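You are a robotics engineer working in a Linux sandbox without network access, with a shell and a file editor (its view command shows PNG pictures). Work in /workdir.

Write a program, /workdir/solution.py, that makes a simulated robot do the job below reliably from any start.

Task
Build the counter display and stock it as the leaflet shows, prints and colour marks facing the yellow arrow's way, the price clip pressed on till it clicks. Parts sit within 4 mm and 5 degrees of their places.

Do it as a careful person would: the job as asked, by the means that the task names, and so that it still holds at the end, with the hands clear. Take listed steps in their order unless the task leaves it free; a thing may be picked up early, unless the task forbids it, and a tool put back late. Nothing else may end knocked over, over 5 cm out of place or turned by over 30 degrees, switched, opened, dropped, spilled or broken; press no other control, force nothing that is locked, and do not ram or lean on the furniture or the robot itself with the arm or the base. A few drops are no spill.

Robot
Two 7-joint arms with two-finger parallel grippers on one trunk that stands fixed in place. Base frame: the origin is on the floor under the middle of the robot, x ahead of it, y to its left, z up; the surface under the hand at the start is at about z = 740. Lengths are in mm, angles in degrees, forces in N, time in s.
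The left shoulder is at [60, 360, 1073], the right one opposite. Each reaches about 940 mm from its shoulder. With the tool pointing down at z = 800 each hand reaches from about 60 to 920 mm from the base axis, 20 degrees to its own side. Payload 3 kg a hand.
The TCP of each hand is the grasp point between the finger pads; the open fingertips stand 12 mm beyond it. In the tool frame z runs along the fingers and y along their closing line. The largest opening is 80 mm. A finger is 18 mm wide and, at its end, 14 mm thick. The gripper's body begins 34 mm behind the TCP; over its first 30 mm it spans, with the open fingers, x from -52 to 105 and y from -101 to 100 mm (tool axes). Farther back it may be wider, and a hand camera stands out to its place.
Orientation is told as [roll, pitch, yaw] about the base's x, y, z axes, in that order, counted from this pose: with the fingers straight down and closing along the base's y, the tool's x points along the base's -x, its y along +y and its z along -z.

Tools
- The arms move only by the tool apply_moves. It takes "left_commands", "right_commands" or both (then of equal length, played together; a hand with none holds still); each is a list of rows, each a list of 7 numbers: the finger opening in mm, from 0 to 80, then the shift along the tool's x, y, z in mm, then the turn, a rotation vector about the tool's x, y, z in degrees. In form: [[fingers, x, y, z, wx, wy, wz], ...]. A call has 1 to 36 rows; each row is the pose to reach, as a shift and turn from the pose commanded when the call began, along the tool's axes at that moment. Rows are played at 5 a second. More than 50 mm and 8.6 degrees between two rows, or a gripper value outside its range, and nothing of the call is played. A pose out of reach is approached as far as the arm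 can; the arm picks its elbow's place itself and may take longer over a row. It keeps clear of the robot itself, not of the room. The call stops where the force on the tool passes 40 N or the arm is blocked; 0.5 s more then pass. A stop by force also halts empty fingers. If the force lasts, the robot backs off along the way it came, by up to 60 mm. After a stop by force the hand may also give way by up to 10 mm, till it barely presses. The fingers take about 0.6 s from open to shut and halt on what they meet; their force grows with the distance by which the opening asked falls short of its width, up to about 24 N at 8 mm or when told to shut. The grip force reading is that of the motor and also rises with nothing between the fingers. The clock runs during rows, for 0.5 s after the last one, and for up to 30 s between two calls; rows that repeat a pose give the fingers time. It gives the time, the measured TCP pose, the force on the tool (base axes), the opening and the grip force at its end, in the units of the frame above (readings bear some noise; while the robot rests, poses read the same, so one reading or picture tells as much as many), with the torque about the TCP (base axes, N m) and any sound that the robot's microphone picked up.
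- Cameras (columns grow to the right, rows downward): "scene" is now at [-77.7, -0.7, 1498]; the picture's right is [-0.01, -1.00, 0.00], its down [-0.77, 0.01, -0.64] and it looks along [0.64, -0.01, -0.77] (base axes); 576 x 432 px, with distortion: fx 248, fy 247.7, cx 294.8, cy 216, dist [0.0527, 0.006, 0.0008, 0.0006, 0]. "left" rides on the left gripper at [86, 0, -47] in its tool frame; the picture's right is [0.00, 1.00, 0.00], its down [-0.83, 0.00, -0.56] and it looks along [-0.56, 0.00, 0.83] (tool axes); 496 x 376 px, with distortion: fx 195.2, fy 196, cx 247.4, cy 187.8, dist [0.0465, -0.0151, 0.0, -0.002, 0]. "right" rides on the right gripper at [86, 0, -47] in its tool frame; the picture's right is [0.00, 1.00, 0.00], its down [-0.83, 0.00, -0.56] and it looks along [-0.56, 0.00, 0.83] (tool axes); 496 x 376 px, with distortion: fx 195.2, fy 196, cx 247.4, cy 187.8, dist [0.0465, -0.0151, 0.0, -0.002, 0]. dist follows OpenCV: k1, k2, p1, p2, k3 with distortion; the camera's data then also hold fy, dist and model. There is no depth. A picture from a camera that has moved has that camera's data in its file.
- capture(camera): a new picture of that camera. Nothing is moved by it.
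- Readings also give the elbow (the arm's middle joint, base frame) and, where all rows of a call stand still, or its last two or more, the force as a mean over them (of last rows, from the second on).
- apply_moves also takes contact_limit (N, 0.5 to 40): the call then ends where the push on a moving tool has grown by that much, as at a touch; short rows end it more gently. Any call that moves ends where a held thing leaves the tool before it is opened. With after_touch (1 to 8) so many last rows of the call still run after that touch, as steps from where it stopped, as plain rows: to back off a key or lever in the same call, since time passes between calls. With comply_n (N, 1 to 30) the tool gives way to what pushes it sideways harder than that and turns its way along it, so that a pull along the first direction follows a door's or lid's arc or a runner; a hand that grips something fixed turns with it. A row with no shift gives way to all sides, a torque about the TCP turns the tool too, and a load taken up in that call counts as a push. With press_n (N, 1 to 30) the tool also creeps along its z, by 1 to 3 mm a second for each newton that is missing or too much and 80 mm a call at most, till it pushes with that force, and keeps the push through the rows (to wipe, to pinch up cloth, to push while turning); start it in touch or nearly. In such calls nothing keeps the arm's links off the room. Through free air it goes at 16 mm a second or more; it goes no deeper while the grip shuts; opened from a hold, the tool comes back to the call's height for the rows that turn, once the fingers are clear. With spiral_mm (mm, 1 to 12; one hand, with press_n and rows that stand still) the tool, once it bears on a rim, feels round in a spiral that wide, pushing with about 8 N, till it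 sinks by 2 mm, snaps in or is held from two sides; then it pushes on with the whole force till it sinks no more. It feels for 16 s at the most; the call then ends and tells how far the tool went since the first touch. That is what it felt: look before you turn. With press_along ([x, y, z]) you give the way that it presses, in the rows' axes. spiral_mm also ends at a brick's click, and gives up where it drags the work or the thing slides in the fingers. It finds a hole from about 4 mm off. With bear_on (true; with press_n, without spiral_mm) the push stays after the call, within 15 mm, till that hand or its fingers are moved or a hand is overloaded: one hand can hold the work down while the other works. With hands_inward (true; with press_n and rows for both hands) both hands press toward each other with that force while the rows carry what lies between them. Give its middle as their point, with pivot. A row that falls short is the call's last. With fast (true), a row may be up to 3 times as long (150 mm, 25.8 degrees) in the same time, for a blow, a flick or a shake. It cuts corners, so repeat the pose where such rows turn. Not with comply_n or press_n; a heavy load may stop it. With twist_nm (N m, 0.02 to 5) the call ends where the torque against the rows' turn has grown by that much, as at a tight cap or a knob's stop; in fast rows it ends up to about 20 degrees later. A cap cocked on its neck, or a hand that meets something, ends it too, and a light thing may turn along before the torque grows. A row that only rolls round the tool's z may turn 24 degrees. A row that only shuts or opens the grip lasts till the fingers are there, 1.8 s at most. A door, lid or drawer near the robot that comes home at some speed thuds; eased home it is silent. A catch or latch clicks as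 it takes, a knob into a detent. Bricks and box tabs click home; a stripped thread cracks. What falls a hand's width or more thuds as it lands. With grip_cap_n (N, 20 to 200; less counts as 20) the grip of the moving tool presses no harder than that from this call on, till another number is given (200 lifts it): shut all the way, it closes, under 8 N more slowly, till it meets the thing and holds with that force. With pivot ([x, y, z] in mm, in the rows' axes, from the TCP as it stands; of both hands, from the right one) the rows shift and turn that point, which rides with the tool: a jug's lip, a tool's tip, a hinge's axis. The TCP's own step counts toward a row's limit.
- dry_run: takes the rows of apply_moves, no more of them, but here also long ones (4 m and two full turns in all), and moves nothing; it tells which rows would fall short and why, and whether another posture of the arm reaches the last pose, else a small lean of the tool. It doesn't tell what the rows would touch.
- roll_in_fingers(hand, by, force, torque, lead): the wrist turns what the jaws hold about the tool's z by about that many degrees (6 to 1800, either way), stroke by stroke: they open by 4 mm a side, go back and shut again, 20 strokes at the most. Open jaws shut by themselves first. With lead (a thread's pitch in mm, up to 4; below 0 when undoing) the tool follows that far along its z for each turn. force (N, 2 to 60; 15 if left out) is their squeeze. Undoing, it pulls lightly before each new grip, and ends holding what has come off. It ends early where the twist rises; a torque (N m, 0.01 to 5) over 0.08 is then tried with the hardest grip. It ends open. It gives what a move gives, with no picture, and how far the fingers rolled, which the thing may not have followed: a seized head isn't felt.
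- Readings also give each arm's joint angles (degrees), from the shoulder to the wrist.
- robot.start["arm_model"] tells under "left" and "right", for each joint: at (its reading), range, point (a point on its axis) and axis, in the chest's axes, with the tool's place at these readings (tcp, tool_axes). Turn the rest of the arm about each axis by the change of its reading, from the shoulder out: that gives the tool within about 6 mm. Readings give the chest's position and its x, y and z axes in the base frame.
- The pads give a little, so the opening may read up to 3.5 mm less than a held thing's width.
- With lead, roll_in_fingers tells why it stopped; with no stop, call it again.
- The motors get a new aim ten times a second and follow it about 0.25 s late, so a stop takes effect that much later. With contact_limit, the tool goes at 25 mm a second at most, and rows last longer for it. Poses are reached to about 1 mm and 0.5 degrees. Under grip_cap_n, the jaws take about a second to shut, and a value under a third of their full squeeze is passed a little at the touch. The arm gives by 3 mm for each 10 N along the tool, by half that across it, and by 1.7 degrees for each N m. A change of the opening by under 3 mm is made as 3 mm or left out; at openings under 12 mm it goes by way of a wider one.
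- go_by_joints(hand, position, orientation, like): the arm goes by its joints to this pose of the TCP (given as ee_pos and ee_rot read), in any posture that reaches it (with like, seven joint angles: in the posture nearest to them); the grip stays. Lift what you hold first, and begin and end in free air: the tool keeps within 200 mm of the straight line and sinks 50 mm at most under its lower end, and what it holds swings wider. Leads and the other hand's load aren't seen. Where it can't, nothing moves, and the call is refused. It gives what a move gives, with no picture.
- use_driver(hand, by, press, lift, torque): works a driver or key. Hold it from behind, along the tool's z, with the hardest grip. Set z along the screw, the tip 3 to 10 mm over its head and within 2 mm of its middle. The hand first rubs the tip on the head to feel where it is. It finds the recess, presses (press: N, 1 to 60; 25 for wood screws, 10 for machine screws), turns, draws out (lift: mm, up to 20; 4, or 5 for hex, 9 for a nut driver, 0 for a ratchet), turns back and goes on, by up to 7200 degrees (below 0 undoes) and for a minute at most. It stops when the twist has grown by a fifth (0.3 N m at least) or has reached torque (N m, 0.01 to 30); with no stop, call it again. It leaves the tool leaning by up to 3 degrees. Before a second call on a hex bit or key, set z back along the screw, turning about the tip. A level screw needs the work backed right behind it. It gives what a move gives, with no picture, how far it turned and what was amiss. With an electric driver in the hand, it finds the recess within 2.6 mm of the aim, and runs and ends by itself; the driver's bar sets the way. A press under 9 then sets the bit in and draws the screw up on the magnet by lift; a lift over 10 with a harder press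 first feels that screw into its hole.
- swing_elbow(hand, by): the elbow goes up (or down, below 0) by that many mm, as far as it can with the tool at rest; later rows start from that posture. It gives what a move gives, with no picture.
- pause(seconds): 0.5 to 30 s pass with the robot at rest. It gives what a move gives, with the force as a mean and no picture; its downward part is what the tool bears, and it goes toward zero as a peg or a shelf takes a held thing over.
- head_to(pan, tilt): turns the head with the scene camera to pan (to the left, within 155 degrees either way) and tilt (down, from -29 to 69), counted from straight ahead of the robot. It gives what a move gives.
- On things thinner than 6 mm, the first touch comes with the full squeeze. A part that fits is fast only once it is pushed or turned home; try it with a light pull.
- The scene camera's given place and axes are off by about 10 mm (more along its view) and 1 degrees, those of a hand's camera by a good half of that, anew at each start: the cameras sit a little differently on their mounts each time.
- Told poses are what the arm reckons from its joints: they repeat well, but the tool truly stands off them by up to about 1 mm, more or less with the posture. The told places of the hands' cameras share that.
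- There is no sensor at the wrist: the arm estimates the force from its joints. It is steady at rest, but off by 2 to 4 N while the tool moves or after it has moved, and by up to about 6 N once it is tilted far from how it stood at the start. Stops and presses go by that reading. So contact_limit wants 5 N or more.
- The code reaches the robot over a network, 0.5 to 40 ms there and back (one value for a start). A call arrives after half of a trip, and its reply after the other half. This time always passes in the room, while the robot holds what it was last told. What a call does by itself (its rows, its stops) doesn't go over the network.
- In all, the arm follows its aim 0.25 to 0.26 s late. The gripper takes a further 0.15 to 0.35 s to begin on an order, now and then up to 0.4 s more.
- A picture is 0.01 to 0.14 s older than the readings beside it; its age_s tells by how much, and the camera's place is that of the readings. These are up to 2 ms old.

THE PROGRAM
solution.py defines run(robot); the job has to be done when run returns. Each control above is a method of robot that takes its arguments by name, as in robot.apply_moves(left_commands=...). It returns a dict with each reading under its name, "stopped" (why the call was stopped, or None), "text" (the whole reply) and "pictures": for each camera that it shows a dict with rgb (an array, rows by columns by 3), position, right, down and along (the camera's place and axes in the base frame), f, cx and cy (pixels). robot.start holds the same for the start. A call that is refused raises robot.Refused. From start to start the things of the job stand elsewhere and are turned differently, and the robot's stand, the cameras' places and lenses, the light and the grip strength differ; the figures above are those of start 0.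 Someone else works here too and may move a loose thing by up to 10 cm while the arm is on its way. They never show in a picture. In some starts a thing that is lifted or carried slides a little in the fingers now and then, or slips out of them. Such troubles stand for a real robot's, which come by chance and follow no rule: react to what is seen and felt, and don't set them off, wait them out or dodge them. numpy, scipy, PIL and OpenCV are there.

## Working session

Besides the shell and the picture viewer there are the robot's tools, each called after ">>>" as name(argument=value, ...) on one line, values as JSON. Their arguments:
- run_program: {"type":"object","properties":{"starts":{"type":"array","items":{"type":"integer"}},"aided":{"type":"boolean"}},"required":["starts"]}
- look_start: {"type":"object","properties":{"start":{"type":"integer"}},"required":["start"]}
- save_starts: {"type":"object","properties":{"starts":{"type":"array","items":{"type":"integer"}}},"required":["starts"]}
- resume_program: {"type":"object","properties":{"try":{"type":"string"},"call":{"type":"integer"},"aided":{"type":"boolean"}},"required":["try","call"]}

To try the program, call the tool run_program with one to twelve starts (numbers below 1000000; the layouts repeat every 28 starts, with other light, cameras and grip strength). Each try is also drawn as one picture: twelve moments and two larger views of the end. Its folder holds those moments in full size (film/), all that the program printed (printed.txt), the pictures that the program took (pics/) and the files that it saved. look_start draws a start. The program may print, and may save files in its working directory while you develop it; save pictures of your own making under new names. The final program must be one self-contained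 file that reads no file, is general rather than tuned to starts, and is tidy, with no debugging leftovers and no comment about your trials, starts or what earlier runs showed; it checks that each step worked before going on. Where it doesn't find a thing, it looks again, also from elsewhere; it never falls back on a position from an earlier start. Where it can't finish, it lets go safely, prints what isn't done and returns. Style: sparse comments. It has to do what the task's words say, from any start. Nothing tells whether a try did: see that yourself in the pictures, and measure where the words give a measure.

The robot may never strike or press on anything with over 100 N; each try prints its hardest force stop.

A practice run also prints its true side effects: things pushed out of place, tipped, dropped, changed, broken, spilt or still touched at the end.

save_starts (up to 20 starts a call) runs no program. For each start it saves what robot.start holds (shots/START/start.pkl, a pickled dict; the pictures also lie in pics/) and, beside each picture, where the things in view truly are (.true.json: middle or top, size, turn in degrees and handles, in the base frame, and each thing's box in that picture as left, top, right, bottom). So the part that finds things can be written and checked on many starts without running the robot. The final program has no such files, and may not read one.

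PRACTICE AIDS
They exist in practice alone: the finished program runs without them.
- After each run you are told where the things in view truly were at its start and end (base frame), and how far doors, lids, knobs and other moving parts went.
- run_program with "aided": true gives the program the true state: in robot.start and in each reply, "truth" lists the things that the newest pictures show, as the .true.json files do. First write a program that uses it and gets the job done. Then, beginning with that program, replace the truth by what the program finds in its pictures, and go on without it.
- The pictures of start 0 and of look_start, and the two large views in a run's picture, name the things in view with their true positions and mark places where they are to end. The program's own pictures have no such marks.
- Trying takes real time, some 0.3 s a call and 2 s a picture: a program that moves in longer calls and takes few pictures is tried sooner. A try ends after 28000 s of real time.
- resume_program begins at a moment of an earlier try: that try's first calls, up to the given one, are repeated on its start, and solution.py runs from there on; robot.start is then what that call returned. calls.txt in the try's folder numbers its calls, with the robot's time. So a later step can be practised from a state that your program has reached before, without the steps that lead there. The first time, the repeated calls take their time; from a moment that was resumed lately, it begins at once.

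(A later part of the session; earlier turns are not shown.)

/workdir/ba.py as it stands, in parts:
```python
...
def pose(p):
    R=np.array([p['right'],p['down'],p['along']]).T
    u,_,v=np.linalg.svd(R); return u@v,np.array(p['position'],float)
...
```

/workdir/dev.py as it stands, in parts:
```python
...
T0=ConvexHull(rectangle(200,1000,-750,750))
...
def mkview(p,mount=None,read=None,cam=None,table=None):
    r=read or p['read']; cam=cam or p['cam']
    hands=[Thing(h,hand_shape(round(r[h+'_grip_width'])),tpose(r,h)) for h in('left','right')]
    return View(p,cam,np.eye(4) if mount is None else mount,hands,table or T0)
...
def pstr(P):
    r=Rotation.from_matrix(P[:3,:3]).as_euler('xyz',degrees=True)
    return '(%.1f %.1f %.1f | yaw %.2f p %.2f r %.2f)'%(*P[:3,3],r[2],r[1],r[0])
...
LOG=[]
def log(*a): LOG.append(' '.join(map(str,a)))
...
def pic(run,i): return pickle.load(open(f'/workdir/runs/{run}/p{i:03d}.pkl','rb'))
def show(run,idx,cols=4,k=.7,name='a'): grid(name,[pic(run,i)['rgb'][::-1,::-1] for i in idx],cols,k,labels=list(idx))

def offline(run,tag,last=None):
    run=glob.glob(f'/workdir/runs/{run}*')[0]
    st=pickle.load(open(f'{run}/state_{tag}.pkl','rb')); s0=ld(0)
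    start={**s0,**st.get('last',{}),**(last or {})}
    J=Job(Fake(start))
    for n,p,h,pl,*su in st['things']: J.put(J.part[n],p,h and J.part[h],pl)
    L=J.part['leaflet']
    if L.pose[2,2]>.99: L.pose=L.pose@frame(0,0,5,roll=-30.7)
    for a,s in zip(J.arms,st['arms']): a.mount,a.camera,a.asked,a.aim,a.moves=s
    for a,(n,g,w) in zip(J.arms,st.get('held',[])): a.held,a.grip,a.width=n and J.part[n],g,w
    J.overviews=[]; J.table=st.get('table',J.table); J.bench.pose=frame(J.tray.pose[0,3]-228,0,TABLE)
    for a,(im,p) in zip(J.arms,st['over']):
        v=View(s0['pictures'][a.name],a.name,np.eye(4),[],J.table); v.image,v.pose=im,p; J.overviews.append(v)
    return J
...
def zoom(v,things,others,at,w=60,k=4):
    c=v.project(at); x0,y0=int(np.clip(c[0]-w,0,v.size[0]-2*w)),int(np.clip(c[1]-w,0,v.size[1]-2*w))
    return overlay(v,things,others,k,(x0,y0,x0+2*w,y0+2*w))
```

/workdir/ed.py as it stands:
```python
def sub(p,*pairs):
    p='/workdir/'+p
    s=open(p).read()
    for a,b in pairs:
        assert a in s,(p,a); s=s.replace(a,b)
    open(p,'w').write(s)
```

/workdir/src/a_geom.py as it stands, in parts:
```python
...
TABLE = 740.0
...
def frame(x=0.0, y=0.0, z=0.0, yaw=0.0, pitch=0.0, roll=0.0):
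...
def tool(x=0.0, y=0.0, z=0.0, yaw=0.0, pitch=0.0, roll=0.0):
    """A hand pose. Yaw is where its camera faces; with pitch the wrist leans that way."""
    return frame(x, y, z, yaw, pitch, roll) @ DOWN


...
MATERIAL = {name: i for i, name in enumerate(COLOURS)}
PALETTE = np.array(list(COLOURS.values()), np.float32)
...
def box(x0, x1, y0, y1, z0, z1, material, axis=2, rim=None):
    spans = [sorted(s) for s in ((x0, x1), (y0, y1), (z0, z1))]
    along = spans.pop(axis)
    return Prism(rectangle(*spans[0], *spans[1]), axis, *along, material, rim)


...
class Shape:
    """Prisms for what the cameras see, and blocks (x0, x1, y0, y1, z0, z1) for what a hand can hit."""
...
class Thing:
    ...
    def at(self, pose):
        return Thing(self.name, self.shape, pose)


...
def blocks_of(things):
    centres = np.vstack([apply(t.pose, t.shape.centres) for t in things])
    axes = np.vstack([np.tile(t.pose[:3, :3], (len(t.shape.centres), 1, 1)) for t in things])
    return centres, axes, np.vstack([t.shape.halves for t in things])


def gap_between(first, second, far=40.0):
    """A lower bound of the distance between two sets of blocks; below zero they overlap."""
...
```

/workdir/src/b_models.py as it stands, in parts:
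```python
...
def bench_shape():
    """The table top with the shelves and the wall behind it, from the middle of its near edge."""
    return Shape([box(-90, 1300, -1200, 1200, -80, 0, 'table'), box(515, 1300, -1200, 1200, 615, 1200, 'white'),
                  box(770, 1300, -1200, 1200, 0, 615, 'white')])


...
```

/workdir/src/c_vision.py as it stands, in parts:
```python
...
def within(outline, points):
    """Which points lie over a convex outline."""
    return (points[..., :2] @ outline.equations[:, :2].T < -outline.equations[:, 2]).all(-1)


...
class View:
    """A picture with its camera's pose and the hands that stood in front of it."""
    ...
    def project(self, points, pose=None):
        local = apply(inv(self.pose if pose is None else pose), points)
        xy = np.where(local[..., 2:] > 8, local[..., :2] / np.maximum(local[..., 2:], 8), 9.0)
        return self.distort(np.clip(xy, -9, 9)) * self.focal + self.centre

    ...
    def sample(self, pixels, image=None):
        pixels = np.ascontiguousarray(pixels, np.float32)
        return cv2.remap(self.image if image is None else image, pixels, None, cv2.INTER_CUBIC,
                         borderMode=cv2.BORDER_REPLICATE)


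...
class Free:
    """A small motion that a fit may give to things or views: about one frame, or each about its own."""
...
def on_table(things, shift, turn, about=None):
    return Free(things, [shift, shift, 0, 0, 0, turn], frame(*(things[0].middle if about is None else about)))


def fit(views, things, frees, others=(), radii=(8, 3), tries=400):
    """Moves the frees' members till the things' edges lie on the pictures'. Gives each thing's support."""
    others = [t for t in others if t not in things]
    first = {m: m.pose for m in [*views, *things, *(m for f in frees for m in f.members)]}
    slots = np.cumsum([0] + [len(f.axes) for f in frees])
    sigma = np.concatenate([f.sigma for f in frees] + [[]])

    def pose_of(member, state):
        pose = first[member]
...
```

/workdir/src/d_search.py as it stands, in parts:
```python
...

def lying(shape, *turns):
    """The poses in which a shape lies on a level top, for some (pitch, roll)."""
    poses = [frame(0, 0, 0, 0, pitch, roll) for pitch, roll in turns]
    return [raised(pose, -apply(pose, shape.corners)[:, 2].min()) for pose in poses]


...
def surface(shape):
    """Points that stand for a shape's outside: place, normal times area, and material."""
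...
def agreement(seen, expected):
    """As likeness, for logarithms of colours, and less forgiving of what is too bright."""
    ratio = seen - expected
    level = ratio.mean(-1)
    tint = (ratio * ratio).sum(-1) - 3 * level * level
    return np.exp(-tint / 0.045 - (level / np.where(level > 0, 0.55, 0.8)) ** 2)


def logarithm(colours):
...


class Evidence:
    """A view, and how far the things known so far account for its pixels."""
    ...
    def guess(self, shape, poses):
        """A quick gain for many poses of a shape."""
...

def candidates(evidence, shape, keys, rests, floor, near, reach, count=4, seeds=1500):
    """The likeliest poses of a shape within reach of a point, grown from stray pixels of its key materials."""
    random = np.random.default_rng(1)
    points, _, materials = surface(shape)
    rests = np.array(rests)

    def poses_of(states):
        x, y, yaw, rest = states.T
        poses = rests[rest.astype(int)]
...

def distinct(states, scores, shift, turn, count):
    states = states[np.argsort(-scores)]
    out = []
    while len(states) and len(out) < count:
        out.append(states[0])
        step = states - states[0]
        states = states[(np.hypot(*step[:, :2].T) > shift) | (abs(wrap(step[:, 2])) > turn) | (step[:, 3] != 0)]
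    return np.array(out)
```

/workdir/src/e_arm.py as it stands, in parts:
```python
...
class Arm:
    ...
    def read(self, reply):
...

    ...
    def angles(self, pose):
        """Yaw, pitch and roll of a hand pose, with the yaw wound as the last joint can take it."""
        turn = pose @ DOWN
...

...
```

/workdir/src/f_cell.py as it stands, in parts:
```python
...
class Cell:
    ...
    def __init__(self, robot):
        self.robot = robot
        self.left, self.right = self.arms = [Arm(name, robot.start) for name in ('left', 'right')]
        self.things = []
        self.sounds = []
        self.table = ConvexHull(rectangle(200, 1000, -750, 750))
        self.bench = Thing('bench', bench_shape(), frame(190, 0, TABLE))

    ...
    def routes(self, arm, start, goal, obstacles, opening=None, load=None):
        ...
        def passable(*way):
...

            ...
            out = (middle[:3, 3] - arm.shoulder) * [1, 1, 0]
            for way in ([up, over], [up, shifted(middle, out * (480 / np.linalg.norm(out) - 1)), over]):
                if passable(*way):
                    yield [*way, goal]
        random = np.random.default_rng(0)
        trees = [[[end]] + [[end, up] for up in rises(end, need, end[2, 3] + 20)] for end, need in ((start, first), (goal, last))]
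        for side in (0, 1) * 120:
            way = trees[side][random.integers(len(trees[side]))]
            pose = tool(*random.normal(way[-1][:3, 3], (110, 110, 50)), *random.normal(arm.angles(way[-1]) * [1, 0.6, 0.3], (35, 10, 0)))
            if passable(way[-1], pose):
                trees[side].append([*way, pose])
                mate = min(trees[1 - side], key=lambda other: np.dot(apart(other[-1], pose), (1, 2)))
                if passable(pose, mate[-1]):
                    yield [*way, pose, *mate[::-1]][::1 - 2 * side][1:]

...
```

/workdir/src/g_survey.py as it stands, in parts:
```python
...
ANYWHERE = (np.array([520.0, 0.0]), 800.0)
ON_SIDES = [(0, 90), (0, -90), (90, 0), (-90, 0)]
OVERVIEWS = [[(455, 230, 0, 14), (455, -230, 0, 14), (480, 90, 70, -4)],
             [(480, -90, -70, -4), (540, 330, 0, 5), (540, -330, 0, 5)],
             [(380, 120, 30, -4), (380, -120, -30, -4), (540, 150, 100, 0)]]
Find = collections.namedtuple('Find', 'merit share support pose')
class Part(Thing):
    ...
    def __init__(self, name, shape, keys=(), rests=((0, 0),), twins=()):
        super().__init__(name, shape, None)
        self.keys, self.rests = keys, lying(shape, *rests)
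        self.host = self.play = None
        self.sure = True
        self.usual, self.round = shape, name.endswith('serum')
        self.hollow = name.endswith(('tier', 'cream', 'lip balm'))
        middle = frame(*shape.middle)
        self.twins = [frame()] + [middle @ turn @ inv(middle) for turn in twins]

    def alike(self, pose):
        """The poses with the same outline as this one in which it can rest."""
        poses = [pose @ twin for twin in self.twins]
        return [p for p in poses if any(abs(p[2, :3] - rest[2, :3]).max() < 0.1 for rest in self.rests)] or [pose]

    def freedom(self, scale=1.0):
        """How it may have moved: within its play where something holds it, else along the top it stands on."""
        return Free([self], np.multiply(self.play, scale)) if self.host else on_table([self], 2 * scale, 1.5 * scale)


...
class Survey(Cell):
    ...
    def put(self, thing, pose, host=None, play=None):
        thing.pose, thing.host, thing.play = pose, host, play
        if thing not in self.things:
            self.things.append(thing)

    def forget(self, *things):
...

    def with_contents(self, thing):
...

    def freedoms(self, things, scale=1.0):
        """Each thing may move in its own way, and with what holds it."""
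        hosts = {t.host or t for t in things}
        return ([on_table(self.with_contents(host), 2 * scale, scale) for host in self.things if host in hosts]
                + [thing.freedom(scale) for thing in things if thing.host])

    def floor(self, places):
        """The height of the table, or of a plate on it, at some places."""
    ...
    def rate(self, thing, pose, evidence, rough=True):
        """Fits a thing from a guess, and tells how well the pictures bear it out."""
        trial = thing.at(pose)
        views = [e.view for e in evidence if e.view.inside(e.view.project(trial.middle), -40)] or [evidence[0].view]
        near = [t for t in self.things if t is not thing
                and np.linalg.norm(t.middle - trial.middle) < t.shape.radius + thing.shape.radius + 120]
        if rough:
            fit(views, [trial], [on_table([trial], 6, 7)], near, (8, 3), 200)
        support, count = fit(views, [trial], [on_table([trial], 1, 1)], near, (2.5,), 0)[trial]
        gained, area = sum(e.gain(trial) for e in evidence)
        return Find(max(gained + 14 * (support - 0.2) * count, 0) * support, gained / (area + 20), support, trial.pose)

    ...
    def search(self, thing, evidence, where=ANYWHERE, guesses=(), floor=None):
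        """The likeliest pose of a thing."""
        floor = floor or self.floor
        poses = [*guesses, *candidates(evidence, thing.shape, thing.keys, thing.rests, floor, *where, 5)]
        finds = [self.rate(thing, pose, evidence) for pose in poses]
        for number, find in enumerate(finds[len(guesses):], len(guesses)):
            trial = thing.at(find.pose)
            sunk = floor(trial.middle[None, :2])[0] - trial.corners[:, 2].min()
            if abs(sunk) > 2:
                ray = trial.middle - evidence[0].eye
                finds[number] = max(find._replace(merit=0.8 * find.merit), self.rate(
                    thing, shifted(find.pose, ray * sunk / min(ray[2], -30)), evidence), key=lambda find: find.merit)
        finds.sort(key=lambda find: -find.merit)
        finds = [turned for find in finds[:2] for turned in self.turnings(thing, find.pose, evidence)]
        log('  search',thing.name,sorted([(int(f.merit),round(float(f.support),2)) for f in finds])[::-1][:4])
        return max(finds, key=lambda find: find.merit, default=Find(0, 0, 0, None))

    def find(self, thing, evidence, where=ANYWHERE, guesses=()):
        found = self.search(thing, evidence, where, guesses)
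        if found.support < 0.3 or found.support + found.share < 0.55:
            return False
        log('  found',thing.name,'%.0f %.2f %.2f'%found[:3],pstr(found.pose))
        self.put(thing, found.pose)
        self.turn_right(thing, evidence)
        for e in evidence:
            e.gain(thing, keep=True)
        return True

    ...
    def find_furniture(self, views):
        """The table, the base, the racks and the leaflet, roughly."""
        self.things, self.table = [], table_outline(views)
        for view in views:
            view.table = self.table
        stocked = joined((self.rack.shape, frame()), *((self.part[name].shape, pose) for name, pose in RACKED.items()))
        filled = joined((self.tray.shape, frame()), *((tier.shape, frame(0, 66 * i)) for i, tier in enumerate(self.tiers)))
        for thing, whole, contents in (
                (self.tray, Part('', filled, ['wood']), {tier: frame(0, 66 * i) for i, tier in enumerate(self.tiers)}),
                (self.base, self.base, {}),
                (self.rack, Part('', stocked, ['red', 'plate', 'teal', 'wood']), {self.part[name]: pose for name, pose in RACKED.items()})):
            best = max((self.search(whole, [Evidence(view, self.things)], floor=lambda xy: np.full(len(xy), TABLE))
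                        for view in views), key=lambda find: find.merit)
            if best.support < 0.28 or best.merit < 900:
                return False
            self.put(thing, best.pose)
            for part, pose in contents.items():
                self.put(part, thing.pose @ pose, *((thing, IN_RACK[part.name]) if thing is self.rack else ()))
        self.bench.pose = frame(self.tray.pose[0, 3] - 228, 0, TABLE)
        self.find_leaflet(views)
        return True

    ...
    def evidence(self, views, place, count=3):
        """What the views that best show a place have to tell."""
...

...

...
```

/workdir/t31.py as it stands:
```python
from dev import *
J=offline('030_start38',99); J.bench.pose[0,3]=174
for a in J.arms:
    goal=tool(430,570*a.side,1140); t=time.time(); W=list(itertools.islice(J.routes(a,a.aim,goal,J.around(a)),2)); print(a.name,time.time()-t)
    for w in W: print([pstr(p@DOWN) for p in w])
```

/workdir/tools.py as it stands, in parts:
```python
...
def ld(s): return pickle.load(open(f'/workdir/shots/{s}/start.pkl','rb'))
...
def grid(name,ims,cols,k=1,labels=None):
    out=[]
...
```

View /workdir/v/a.png

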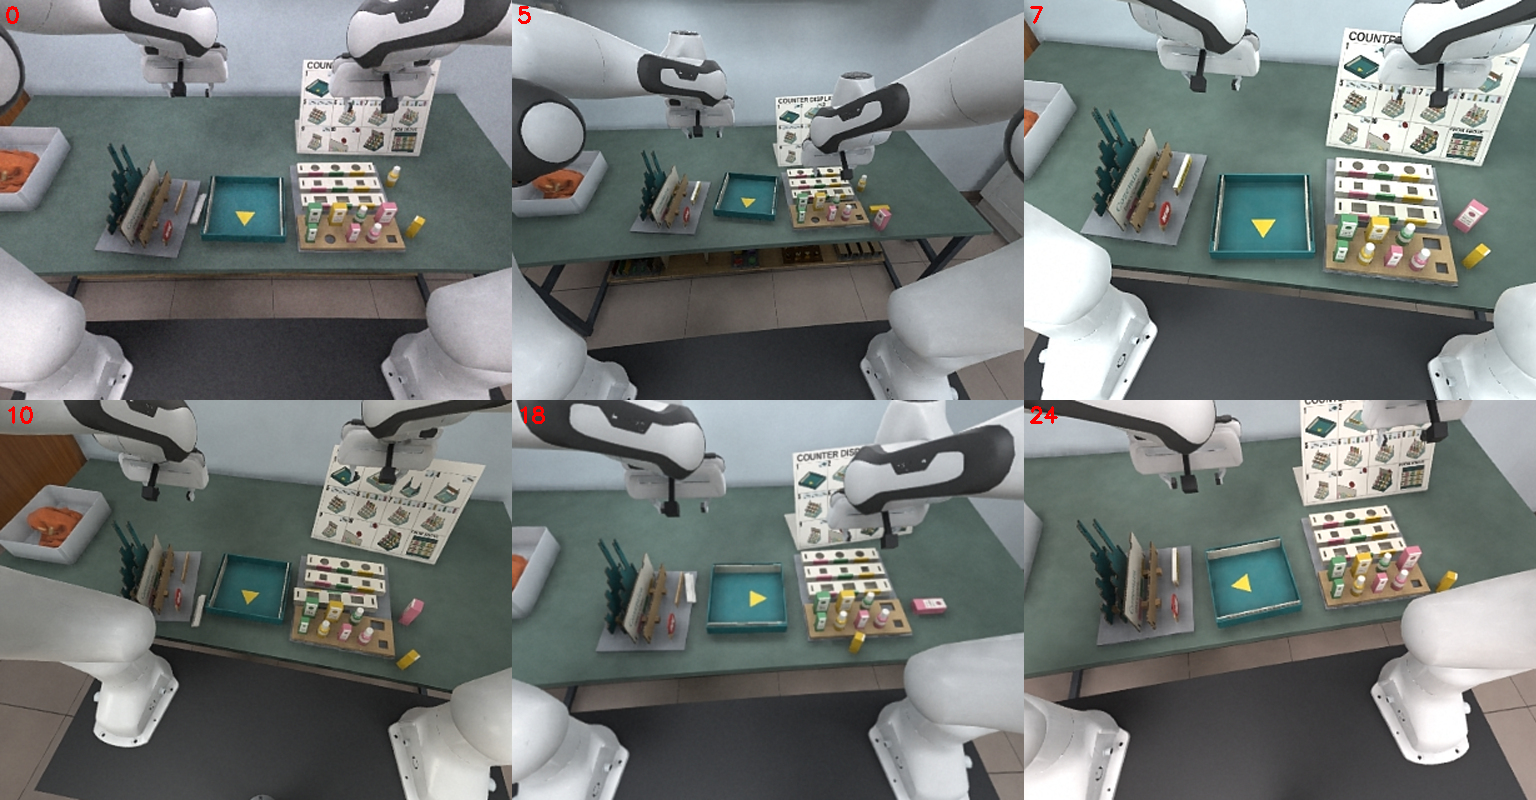

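```bash
cd /workdir && cat > t32.py <<'E'
from dev import *
ims=[]
for s in (5,7,10,24):
    p=ld(s)['pictures']['scene']; v=View(p,'scene',np.eye(4),[],T0)
    xs,ys=np.mgrid[1200:50:-4,1100:-1000:-4]; P=np.dstack([xs,ys,0*xs+740.])
    im=np.clip(v.sample(v.project(P)),0,255).astype('u1')
    for x in range(200,1200,200): cv2.line(im,(0,(1200-x)//4),(600,(1200-x)//4),(255,255,0),1)
    for y in range(-800,1100,200): cv2.line(im,((1100-y)//4,0),((1100-y)//4,600),(255,255,0) if y else (255,0,0),1)
    ims.append(im)
grid('a',ims,2,1.3,labels=[5,7,10,24])
E
python t32.py
```

```text
(no output)
```

View /workdir/v/a.png

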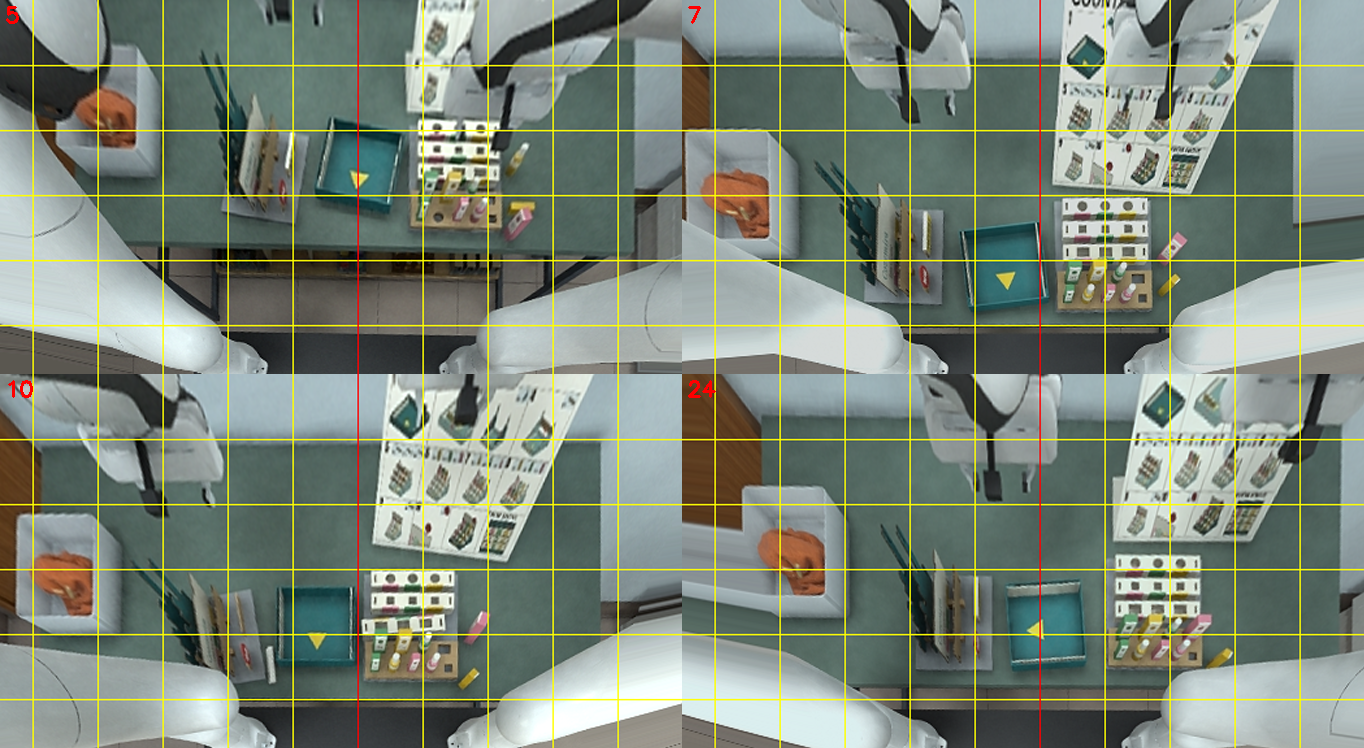

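```bash
cd /workdir && python - <<'E'
from ed import sub
sub('src/b_models.py',('''"""The table top with the shelves and the wall behind it, from the middle of its near edge."""
    return Shape([box(-90, 1300, -1200, 1200, -80, 0, 'table'), box(515, 1300, -1200, 1200, 615, 1200, 'white'),
                  box(770, 1300, -1200, 1200, 0, 615, 'white')])''','''"""The table top, its bin, the shelves and the wall, from the table's near edge before the tray."""
    return Shape([box(-90, 1300, -1000, 1400, -80, 0, 'table'), box(170, 620, 860, 1250, 0, 110, 'white'),
                  box(520, 1300, -1000, 1400, 615, 1200, 'white'), box(780, 1300, -1000, 1400, 0, 615, 'white')])'''))
sub('src/f_cell.py',("frame(190, 0, TABLE))","frame(190, -200, TABLE))"),
("            if passable(way[-1], pose):","            if pose[0, 3] > 280 and passable(way[-1], pose):"),
("""            pose = tool(*random.normal(way[-1][:3, 3], (110, 110, 50)), *random.normal(arm.angles(way[-1]) * [1, 0.6, 0.3], (35, 10, 0)))
""","""            pose = tool(*random.normal(way[-1][:3, 3], (110, 110, 50)),
                        *random.normal(arm.angles(way[-1]) * [1, 0.6, 0.3], (35, 10, 0)))
"""))
sub('src/g_survey.py',("frame(self.tray.pose[0, 3] - 228, 0, TABLE)","frame(*self.tray.pose[:2, 3] - [228, 0], TABLE)"))
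for f in ('devstate.py','dev.py'): sub(f,("frame(J.tray.pose[0,3]-228,0,TABLE)","frame(*J.tray.pose[:2,3]-[228,0],TABLE)"))
E
python t31.py | cut -c1-250; awk '/== step 17/,0' runs/030_start29/log.txt | grep -v -E "^#" | cut -c1-170 | head -20;  grep -v "^#" runs/030_start32/log.txt | awk '/== step 0/,/== step 1 /' | cut -c1-150 | head -32; grep -v "^#" runs/030_start32/log.txt | grep -i clip | head -4
```

```text
left 0.23222804069519043
['(452.6 97.2 1145.0 | yaw 165.02 p -36.00 r 0.00)', '(430.0 570.0 1145.0 | yaw 0.00 p 0.00 r 0.00)', '(430.0 570.0 1140.0 | yaw 0.00 p 0.00 r 0.00)']
['(452.6 97.2 1108.7 | yaw 165.02 p -36.00 r 0.00)', '(415.9 720.3 1106.7 | yaw 12.30 p 9.03 r 0.00)', '(430.0 570.0 1140.0 | yaw 0.00 p 0.00 r 0.00)']
right 0.9854447841644287
== step 17 topper call 602
  plan topper left 1.7 (0.0 -3.9 19.0 | 0.0 15.0 0.0) of 36
  recheck topper 0.67 [-0.7  0.1 -0.   0.2 -0.1 -0.1]
  held still 0.87 0.30 0.61 slid 0.85 0.30 0.66 [-0.5  0.4  0.8 -0.6 -0.4 -0.6]
  sight topper [-0.5  0.3  0.1 -0.7 -0.2 -0.4] topper 0.63/111 base 0.33/374 header 0.73/632
  lowered topper left -1.5
  held still 0.82 0.30 0.55 slid 0.82 0.34 0.58 [-0.4 -0.   0.4  0.9  1.2  0.5]
  sight topper [ 0.1 -0.   0.5  0.1 -0.   0. ] topper 0.54/86 base 0.36/318 header 0.56/501
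  sits topper [1.8 0.4 2.1 2.1 0.3 0.4]
  placed topper 0.14/55
  plan topper right 0.9 (0.0 -3.9 19.0 | 180.0 0.0 0.0) of 48
  recheck topper 0.18 [-0.1 -0.1 -0.4 -1.2 -0.2 -1.3]
  MOVED the topper is not where it was
  search topper [(0, 0.1), (0, 0.07), (0, 0.06), (0, 0.06)]
  search topper []
  search topper []
  search topper [(0, 0.0), (0, 0.0), (0, 0.0), (0, 0.0)]
  search topper []
  search topper []
  search topper []
== step 0 clip call 48
  search clip [(0, 0.41), (0, 0.36), (0, 0.21), (0, 0.2)]
  MOVED the clip is not where it was
  search clip [(838, 0.63), (365, 0.53), (185, 0.38), (96, 0.28)]
  found clip 839 0.16 0.63 (553.9 320.4 754.4 | -172.1 0.0 90.0)
  turns clip [347, 163]
  search clip [(403, 0.59), (175, 0.44), (42, 0.44), (23, 0.29)]
  found clip 403 0.01 0.59 (551.9 320.2 754.4 | -172.1 0.0 90.0)
  turns clip [32, 27]
  search clip [(835, 0.63), (493, 0.51), (0, 0.02), (0, 0.0)]
  found clip 836 0.04 0.63 (551.8 320.2 754.4 | -172.0 0.0 90.0)
  turns clip [154, 153]
  search clip [(1532, 0.61), (498, 0.43), (12, 0.23), (5, 0.25)]
  found clip 1532 0.07 0.61 (551.7 320.3 754.4 | -172.0 0.0 90.0)
  turns clip [415, 375]
  plan clip left 6.9 (15.8 18.0 -15.1 | -140.1 -82.2 50.3) of 3
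  recheck clip 0.53 [0.1 0.  0.2 0.  0.2 0. ]
  search clip [(916, 0.64), (821, 0.53), (165, 0.39), (0, 0.15)]
  search clip [(746, 0.57), (381, 0.45), (106, 0.3), (5, 0.19)]
  found clip 746 0.12 0.57 (587.5 320.7 754.4 | -172.1 0.0 90.0)
  turns clip [369, 287]
  plan clip left 5.1 (15.8 18.0 -15.1 | -140.1 -82.2 50.3) of 6
  recheck clip 0.51 [-0.   0.   0.2  0.   0.3  0. ]
  search clip [(899, 0.61), (851, 0.51), (67, 0.18), (0, 0.14)]
  search clip [(1029, 0.82), (1028, 0.82), (601, 0.7), (595, 0.7)]
  found clip 1030 0.32 0.82 (605.9 318.4 754.4 | -171.9 -0.0 90.0)
  turns clip [342, 323]
  search clip [(2011, 0.79), (2010, 0.79), (1293, 0.72), (1281, 0.72)]
  found clip 2012 0.32 0.79 (605.6 318.7 754.4 | -171.8 0.0 90.0)
  turns clip [789, 731]
  plan clip left 3.5 (-46.0 12.7 -7.2 | 15.0 0.0 -90.0) of 8
  recheck clip 0.63 [ 0.1  0.  -0.3 -0.   0.1  0. ]
  search clip [(23, 0.64), (22, 0.28), (4, 0.19), (0, 0.0)]
  found clip 24 -0.01 0.64 (430.9 402.0 754.4 | -175.1 0.0 90.0)
  turns clip [0, 0]
== step 0 clip call 48
```

```bash
cd /workdir && grep -H "  found" runs/0{26,28,29,30}_*/log.txt | sed -E 's/runs\/([^\/]*)\/log.txt: +found (.*) ([0-9]+) (-?[0-9.]+) ([0-9.]+) \((.*)/\3 \4 \5 \2 \1 \6/' | sort -n | head -24 | cut -c1-120
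```

```text
24 -0.01 0.64 clip 030_start32 430.9 402.0 754.4 | -175.1 0.0 90.0)
289 0.19 0.39 clip 030_start33 432.9 -297.1 745.4 | 90.2 0.0 90.0)
292 0.18 0.69 clip 030_start33 711.9 -349.6 754.4 | 90.1 -0.0 90.0)
359 0.19 0.39 clip 030_start33 431.1 -298.2 745.4 | 90.0 -0.0 90.0)
403 0.01 0.59 clip 030_start32 551.9 320.2 754.4 | -172.1 0.0 90.0)
461 0.01 0.60 clip 030_start33 505.0 315.4 745.3 | 171.0 0.0 -90.0)
491 0.12 0.55 yellow serum 029_start11 316.8 -303.4 749.0 | -89.0 0.0 0.0)
529 0.10 0.50 yellow serum 028_start23 269.6 -141.7 749.0 | -92.5 0.0 0.0)
540 0.10 0.50 yellow serum 026_start23 269.6 -141.7 749.0 | -92.4 0.0 0.0)
542 0.19 0.53 yellow serum 026_start6 454.1 -201.1 749.0 | -86.8 0.0 0.0)
550 0.08 0.54 yellow serum 026_start10 274.9 -93.4 749.0 | -89.6 0.0 0.0)
567 0.08 0.54 yellow serum 028_start10 273.9 -93.4 749.0 | -89.9 0.0 0.0)
574 0.10 0.55 yellow serum 030_start11 318.0 -303.7 749.0 | -90.4 0.0 0.0)
578 0.17 0.57 yellow serum 030_start34 454.5 -200.9 749.0 | -85.4 0.0 0.0)
584 0.44 0.38 clip 030_start33 632.7 57.9 748.3 | -79.4 0.0 -90.0)
601 0.13 0.57 clip 030_start33 688.3 -346.8 754.4 | -90.1 -0.0 90.0)
607 0.06 0.57 yellow serum 030_start37 267.1 -203.8 749.0 | -90.6 0.0 0.0)
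626 0.15 0.62 yellow serum 026_start2 308.1 -93.0 749.0 | 90.2 0.0 0.0)
641 0.11 0.60 yellow serum 030_start38 274.9 -93.2 749.0 | -90.8 0.0 0.0)
642 0.57 0.36 clip 030_start33 631.5 72.3 748.3 | -80.7 0.0 -90.0)
644 0.10 0.58 yellow serum 029_start13 402.8 -238.8 749.0 | -90.8 0.0 0.0)
647 0.49 0.39 clip 030_start33 633.5 62.1 748.3 | -81.4 0.0 -90.0)
687 0.08 0.59 yellow serum 028_start9 268.0 -203.5 749.0 | -90.7 0.0 0.0)
710 0.14 0.57 yellow serum 028_start3 316.7 -203.9 749.0 | -90.9 0.0 0.0)
```

```bash
cd /workdir && grep -B4 -m1 "MOVED" runs/028_start9/log.txt | cut -c1-150; grep -A12 -m1 MOVED runs/028_start9/log.txt | grep capture; python - <<'E'
from dev import *
import re
L=open('runs/028_start9/log.txt').read(); i=L.index('MOVED'); n=int(re.findall(r'-> p(\d+)',L[:i])[-1])
show('028_start9',[n,n+1,n+2],3,1.0)
E
```

```text
#167 dry every row is in reach
#168 apply l t278 n27 [423.2, 308.1, 847.1] [175.1, 0.0, -0.1] w 21.6 F [1.9, 2.0, 1.5]  
#169 capture left -> p034
  recheck brace 0.11 [-1.7  0.2 -0.   0.4  0.   0.2]
  MOVED the brace is not where it was
#173 capture left -> p035
#176 capture left -> p036
#179 capture left -> p037
```

View /workdir/v/a.png

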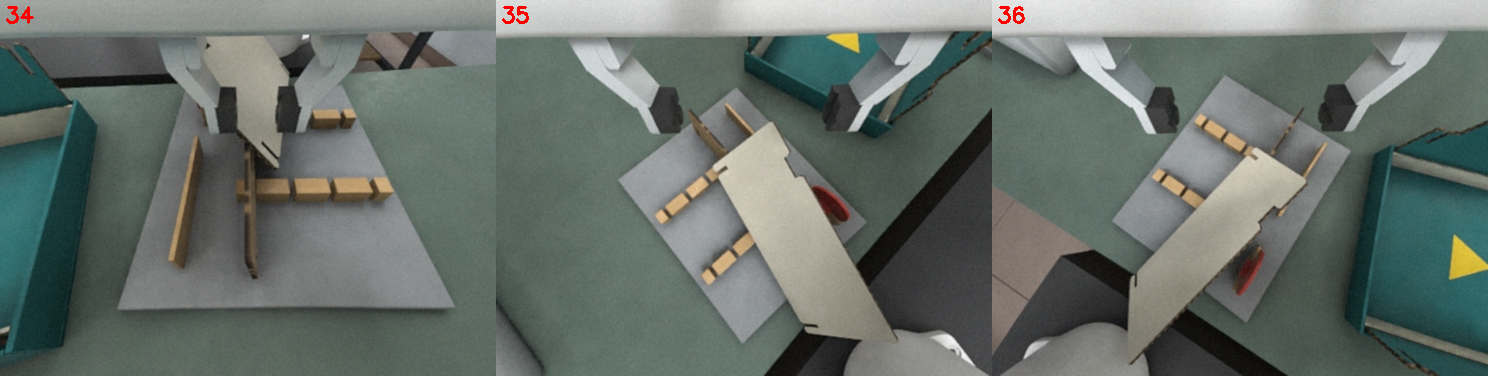

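```bash
cd /workdir && cp -r src src_bak1 && python - <<'E'
from ed import sub
s=open('src/d_search.py').read()
i=s.index('def candidates(')
s=s[:i]+'''def candidates(evidence, shape, keys, rests, floor, near, reach, tumbled=False):
    """The likeliest poses of a shape within reach of a point, grown from stray pixels of its key materials.

    A state holds x, y, yaw, the number of a rest, and for a tumbled thing also lift, pitch and roll."""
    random = np.random.default_rng(1)
    points, _, materials = surface(shape)
    rests = np.array(lying(shape, (0, 0), (180, 0), *ON_SIDES) if tumbled else rests)
    heights = rests[:, 2] @ np.r_[shape.middle, 1]
    seeds, size = 14000 if tumbled else 1500, min(shape.radius, 90)

    def poses_of(states):
        rest = states[:, 3].astype(int)
        poses = np.tile(np.eye(4), (len(states), 1, 1))
        poses[:, :3, :3] = Rotation.from_euler('ZYX', states[:, [2, 5, 6]], degrees=True).as_matrix() @ rests[rest, :3, :3]
        poses[:, :3, 3] = (np.c_[states[:, :2], floor(states[:, :2]) + heights[rest] + states[:, 4]]
                           - poses[:, :3, :3] @ shape.middle)
        return poses

    def allowed(states):
        return (np.hypot(*(states[:, :2] - near[:2]).T) < reach) & within(evidence[0].view.table, states)

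    def scores(states):
        batches = np.array_split(poses_of(states), 1 + len(states) // 2000)
        return np.concatenate([sum(e.guess(shape, poses) for e in evidence) for poses in batches]) - 1e6 * ~allowed(states)

    found = [np.zeros((0, 7))]
    for e, key in itertools.product(evidence, keys):
        colour = logarithm(PALETTE[MATERIAL[key]] * 0.75)
        weight = np.maximum(agreement(e.seen, colour) - e.known - 0.15, 0) * (e.depth > 0) * (e.rays[:, 2] < -0.2)
        if not weight.any():
            continue
        rays = e.rays[random.choice(len(weight), 8 * seeds, p=weight / weight.sum(dtype=float))]
        states = np.c_[np.tile(near[:2], (len(rays), 1)), random.uniform(-180, 180, len(rays)),
                       random.integers(len(rests), size=len(rays)), random.exponential(30 * tumbled, len(rays)),
                       random.normal(0, 20 * tumbled, (len(rays), 2))]
        poses = poses_of(states)
        spots = random.choice(points[materials == MATERIAL[key]], len(rays))
        spots = (poses[:, :3, :3] @ spots[..., None])[..., 0] + poses[:, :3, 3]
        states[:, :2] += (e.eye + rays * ((spots[:, 2] - e.eye[2]) / rays[:, 2])[:, None] - spots)[:, :2]
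        found.append(states[allowed(states)][:seeds // len(evidence)])
    states = np.vstack(found)
    if not len(states):
        return []
    steps = np.array([size * 0.2, size * 0.2, 16, 0, size * 0.2 * tumbled, 14 * tumbled, 14 * tumbled])
    for keep, spread in ((40, 1.0), (30, 0.7), (20, 0.45), (14, 0.3), (12, 0.2), (10, 0.12)):
        for _ in range(1 + 2 * tumbled):
            states = distinct(states, scores(states), size * 0.3, 25, keep * (1 + tumbled))
            trials = np.repeat(states[:, None], 24, 1)
            trials[:, 4:] += random.normal(size=(len(states), 20, 7)) * spread * steps
            trials[:, 1:4, 2] += [90, 180, 270]
            trials[:, 4:7, 3] = random.integers(len(rests), size=(len(states), 3))
            states = trials.reshape(-1, 7)
    return list(poses_of(distinct(states, scores(states), size * 0.3, 25, 5 + 3 * tumbled)))


'''+s[s.index('def distinct('):]
s=s.replace("def lying(shape","ON_SIDES = [(0, 90), (0, -90), (90, 0), (-90, 0)]\n\n\ndef lying(shape")
open('src/d_search.py','w').write(s)
sub('src/g_survey.py',("ON_SIDES = [(0, 90), (0, -90), (90, 0), (-90, 0)]\n",""),
("floor, *where, 5)]","floor, *where)]"),
("        self.sure = True\n        self.usual","        self.sure, self.askew, self.reviewed = True, False, False\n        self.usual"),
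("""        return [p for p in poses if any(abs(p[2, :3] - rest[2, :3]).max() < 0.1 for rest in self.rests)] or [pose]
""","""        resting = [p for p in poses if any(abs(p[2, :3] - rest[2, :3]).max() < 0.1 for rest in self.rests)]
        return poses if self.askew else resting or [pose]
"""),
("""        return Free([self], np.multiply(self.play, scale)) if self.host else on_table([self], 2 * scale, 1.5 * scale)
""","""        if self.host:
            return Free([self], np.multiply(self.play, scale))
        return loosely(self, 2 * scale, 1.5 * scale, self.askew)
"""),
("""        return ([on_table(self.with_contents(host), 2 * scale, scale) for host in self.things if host in hosts]
                + [thing.freedom(scale) for thing in things if thing.host])""",
"""        return ([on_table(self.with_contents(host), 2 * scale, scale) for host in self.things if host in hosts]
                + [thing.freedom(scale) for thing in things if thing.host or thing.askew])"""),
("        thing.pose, thing.host, thing.play = pose, host, play\n","        thing.pose, thing.host, thing.play, thing.askew = pose, host, play, False\n"),
("[on_table([trial], 6, 7)]","[loosely(trial, 6, 7, thing.askew)]"),("[on_table([trial], 1, 1)]","[loosely(trial, 1, 1, thing.askew)]"),
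("""    def find(self, thing, evidence, where=ANYWHERE, guesses=()):
        found = self.search(thing, evidence, where, guesses)
        if found.support < 0.3 or found.support + found.share < 0.55:
            return False
        log('  found',thing.name,'%.0f %.2f %.2f'%found[:3],pstr(found.pose))
        self.put(thing, found.pose)
""",'''    def search_tumbled(self, thing, evidence, where, guesses):
        """The likeliest pose of a thing that may lie in any way, as long as it rests on something."""
        obstacles = self.obstacles(thing)

        def weighed(finds):
            gaps = (gap_between(blocks_of([thing.at(find.pose)]), obstacles) for find in finds)
            return sorted((find._replace(merit=find.merit / (1 + max(0, abs(gap) - 2) / 8)) for find, gap in zip(finds, gaps)),
                          key=lambda find: -find.merit)

        thing.askew = True
        poses = [*guesses, *candidates(evidence, thing.shape, thing.keys, thing.rests, self.floor, *where, True)]
        finds = weighed([self.rate(thing, pose, evidence) for pose in poses])
        finds = weighed([self.rate(thing, pose, evidence) for find in finds[:2] for pose in thing.alike(find.pose)])
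        log('  tumbled',thing.name,[(int(f.merit),round(float(f.support),2)) for f in finds][:4])
        return max(finds, key=lambda find: find.merit, default=Find(0, 0, 0, None))

    def find(self, thing, evidence, where=ANYWHERE, guesses=(), fallen=False):
        """Finds a thing in some views. One that may have fallen is taken to lie askew if that fits plainly better."""
        thing.askew = False
        found = flat = self.search(thing, evidence, where, guesses)
        if fallen:
            tumbled = self.search_tumbled(thing, evidence, where, guesses)
            found = tumbled if tumbled.merit > 1.2 * flat.merit else flat
        if found.support < 0.3 or found.support + found.share < 0.55 or found.merit < 150:
            return False
        log('  found',thing.name,'%.0f %.2f %.2f'%found[:3],pstr(found.pose),'askew'*(found is not flat))
        self.put(thing, found.pose)
        thing.askew, thing.merit = found is not flat, found.merit
'''))
sub('src/c_vision.py',("def fit(views","""def loosely(thing, shift, turn, askew):
    return Free([thing], [shift, shift, shift * askew, turn * askew, turn * askew, turn], frame(*thing.middle))


def fit(views"""))
E
cat > t33.py <<'E'
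from dev import *
import re
run='030_start33'; J=offline(run,99); L=open(f'runs/{run}/log.txt').read(); n=int(re.findall(r'-> p(\d+)',L[L.index('MOVED'):])[0])
t=J.clip; J.forget(t); J.things=[x for x in offline(run,0).things if x.name!='clip']; 
for x in J.things: J.put(J.part[x.name],x.pose)
J.things=[J.part[x.name] for x in J.things if x is J.part[x.name]]
V=[mkview(p,getattr(J,p['cam']).mount,table=J.table) for p in (pic(run,n),pic(run,n+1))]
t0=time.time(); print(J.find(t,[Evidence(v,J.things) for v in V],(np.array([585.,40]),230),fallen=True),time.time()-t0); print('\n'.join(LOG))
print([x for x in pic(run,n)['truth'] if 'clip' in x['name']] if isinstance(pic(run,n)['truth'],list) else pic(run,n)['truth'].keys())
grid('a',[zoom(v,[t],J.things,t.middle,70,4) for v in V],2,1)
E
python t33.py
```

```text
True 3.072632074356079
  search clip [(396, 0.28), (322, 0.26), (213, 0.2), (180, 0.18)]
  tumbled clip [(2670, 0.66), (2645, 0.68), (1925, 0.6), (1918, 0.6)]
  found clip 2670 0.64 0.66 (629.9 69.6 770.8 | yaw -77.06 p 19.04 r -70.92) askew
  turns clip [1897, 1874]
[]
```

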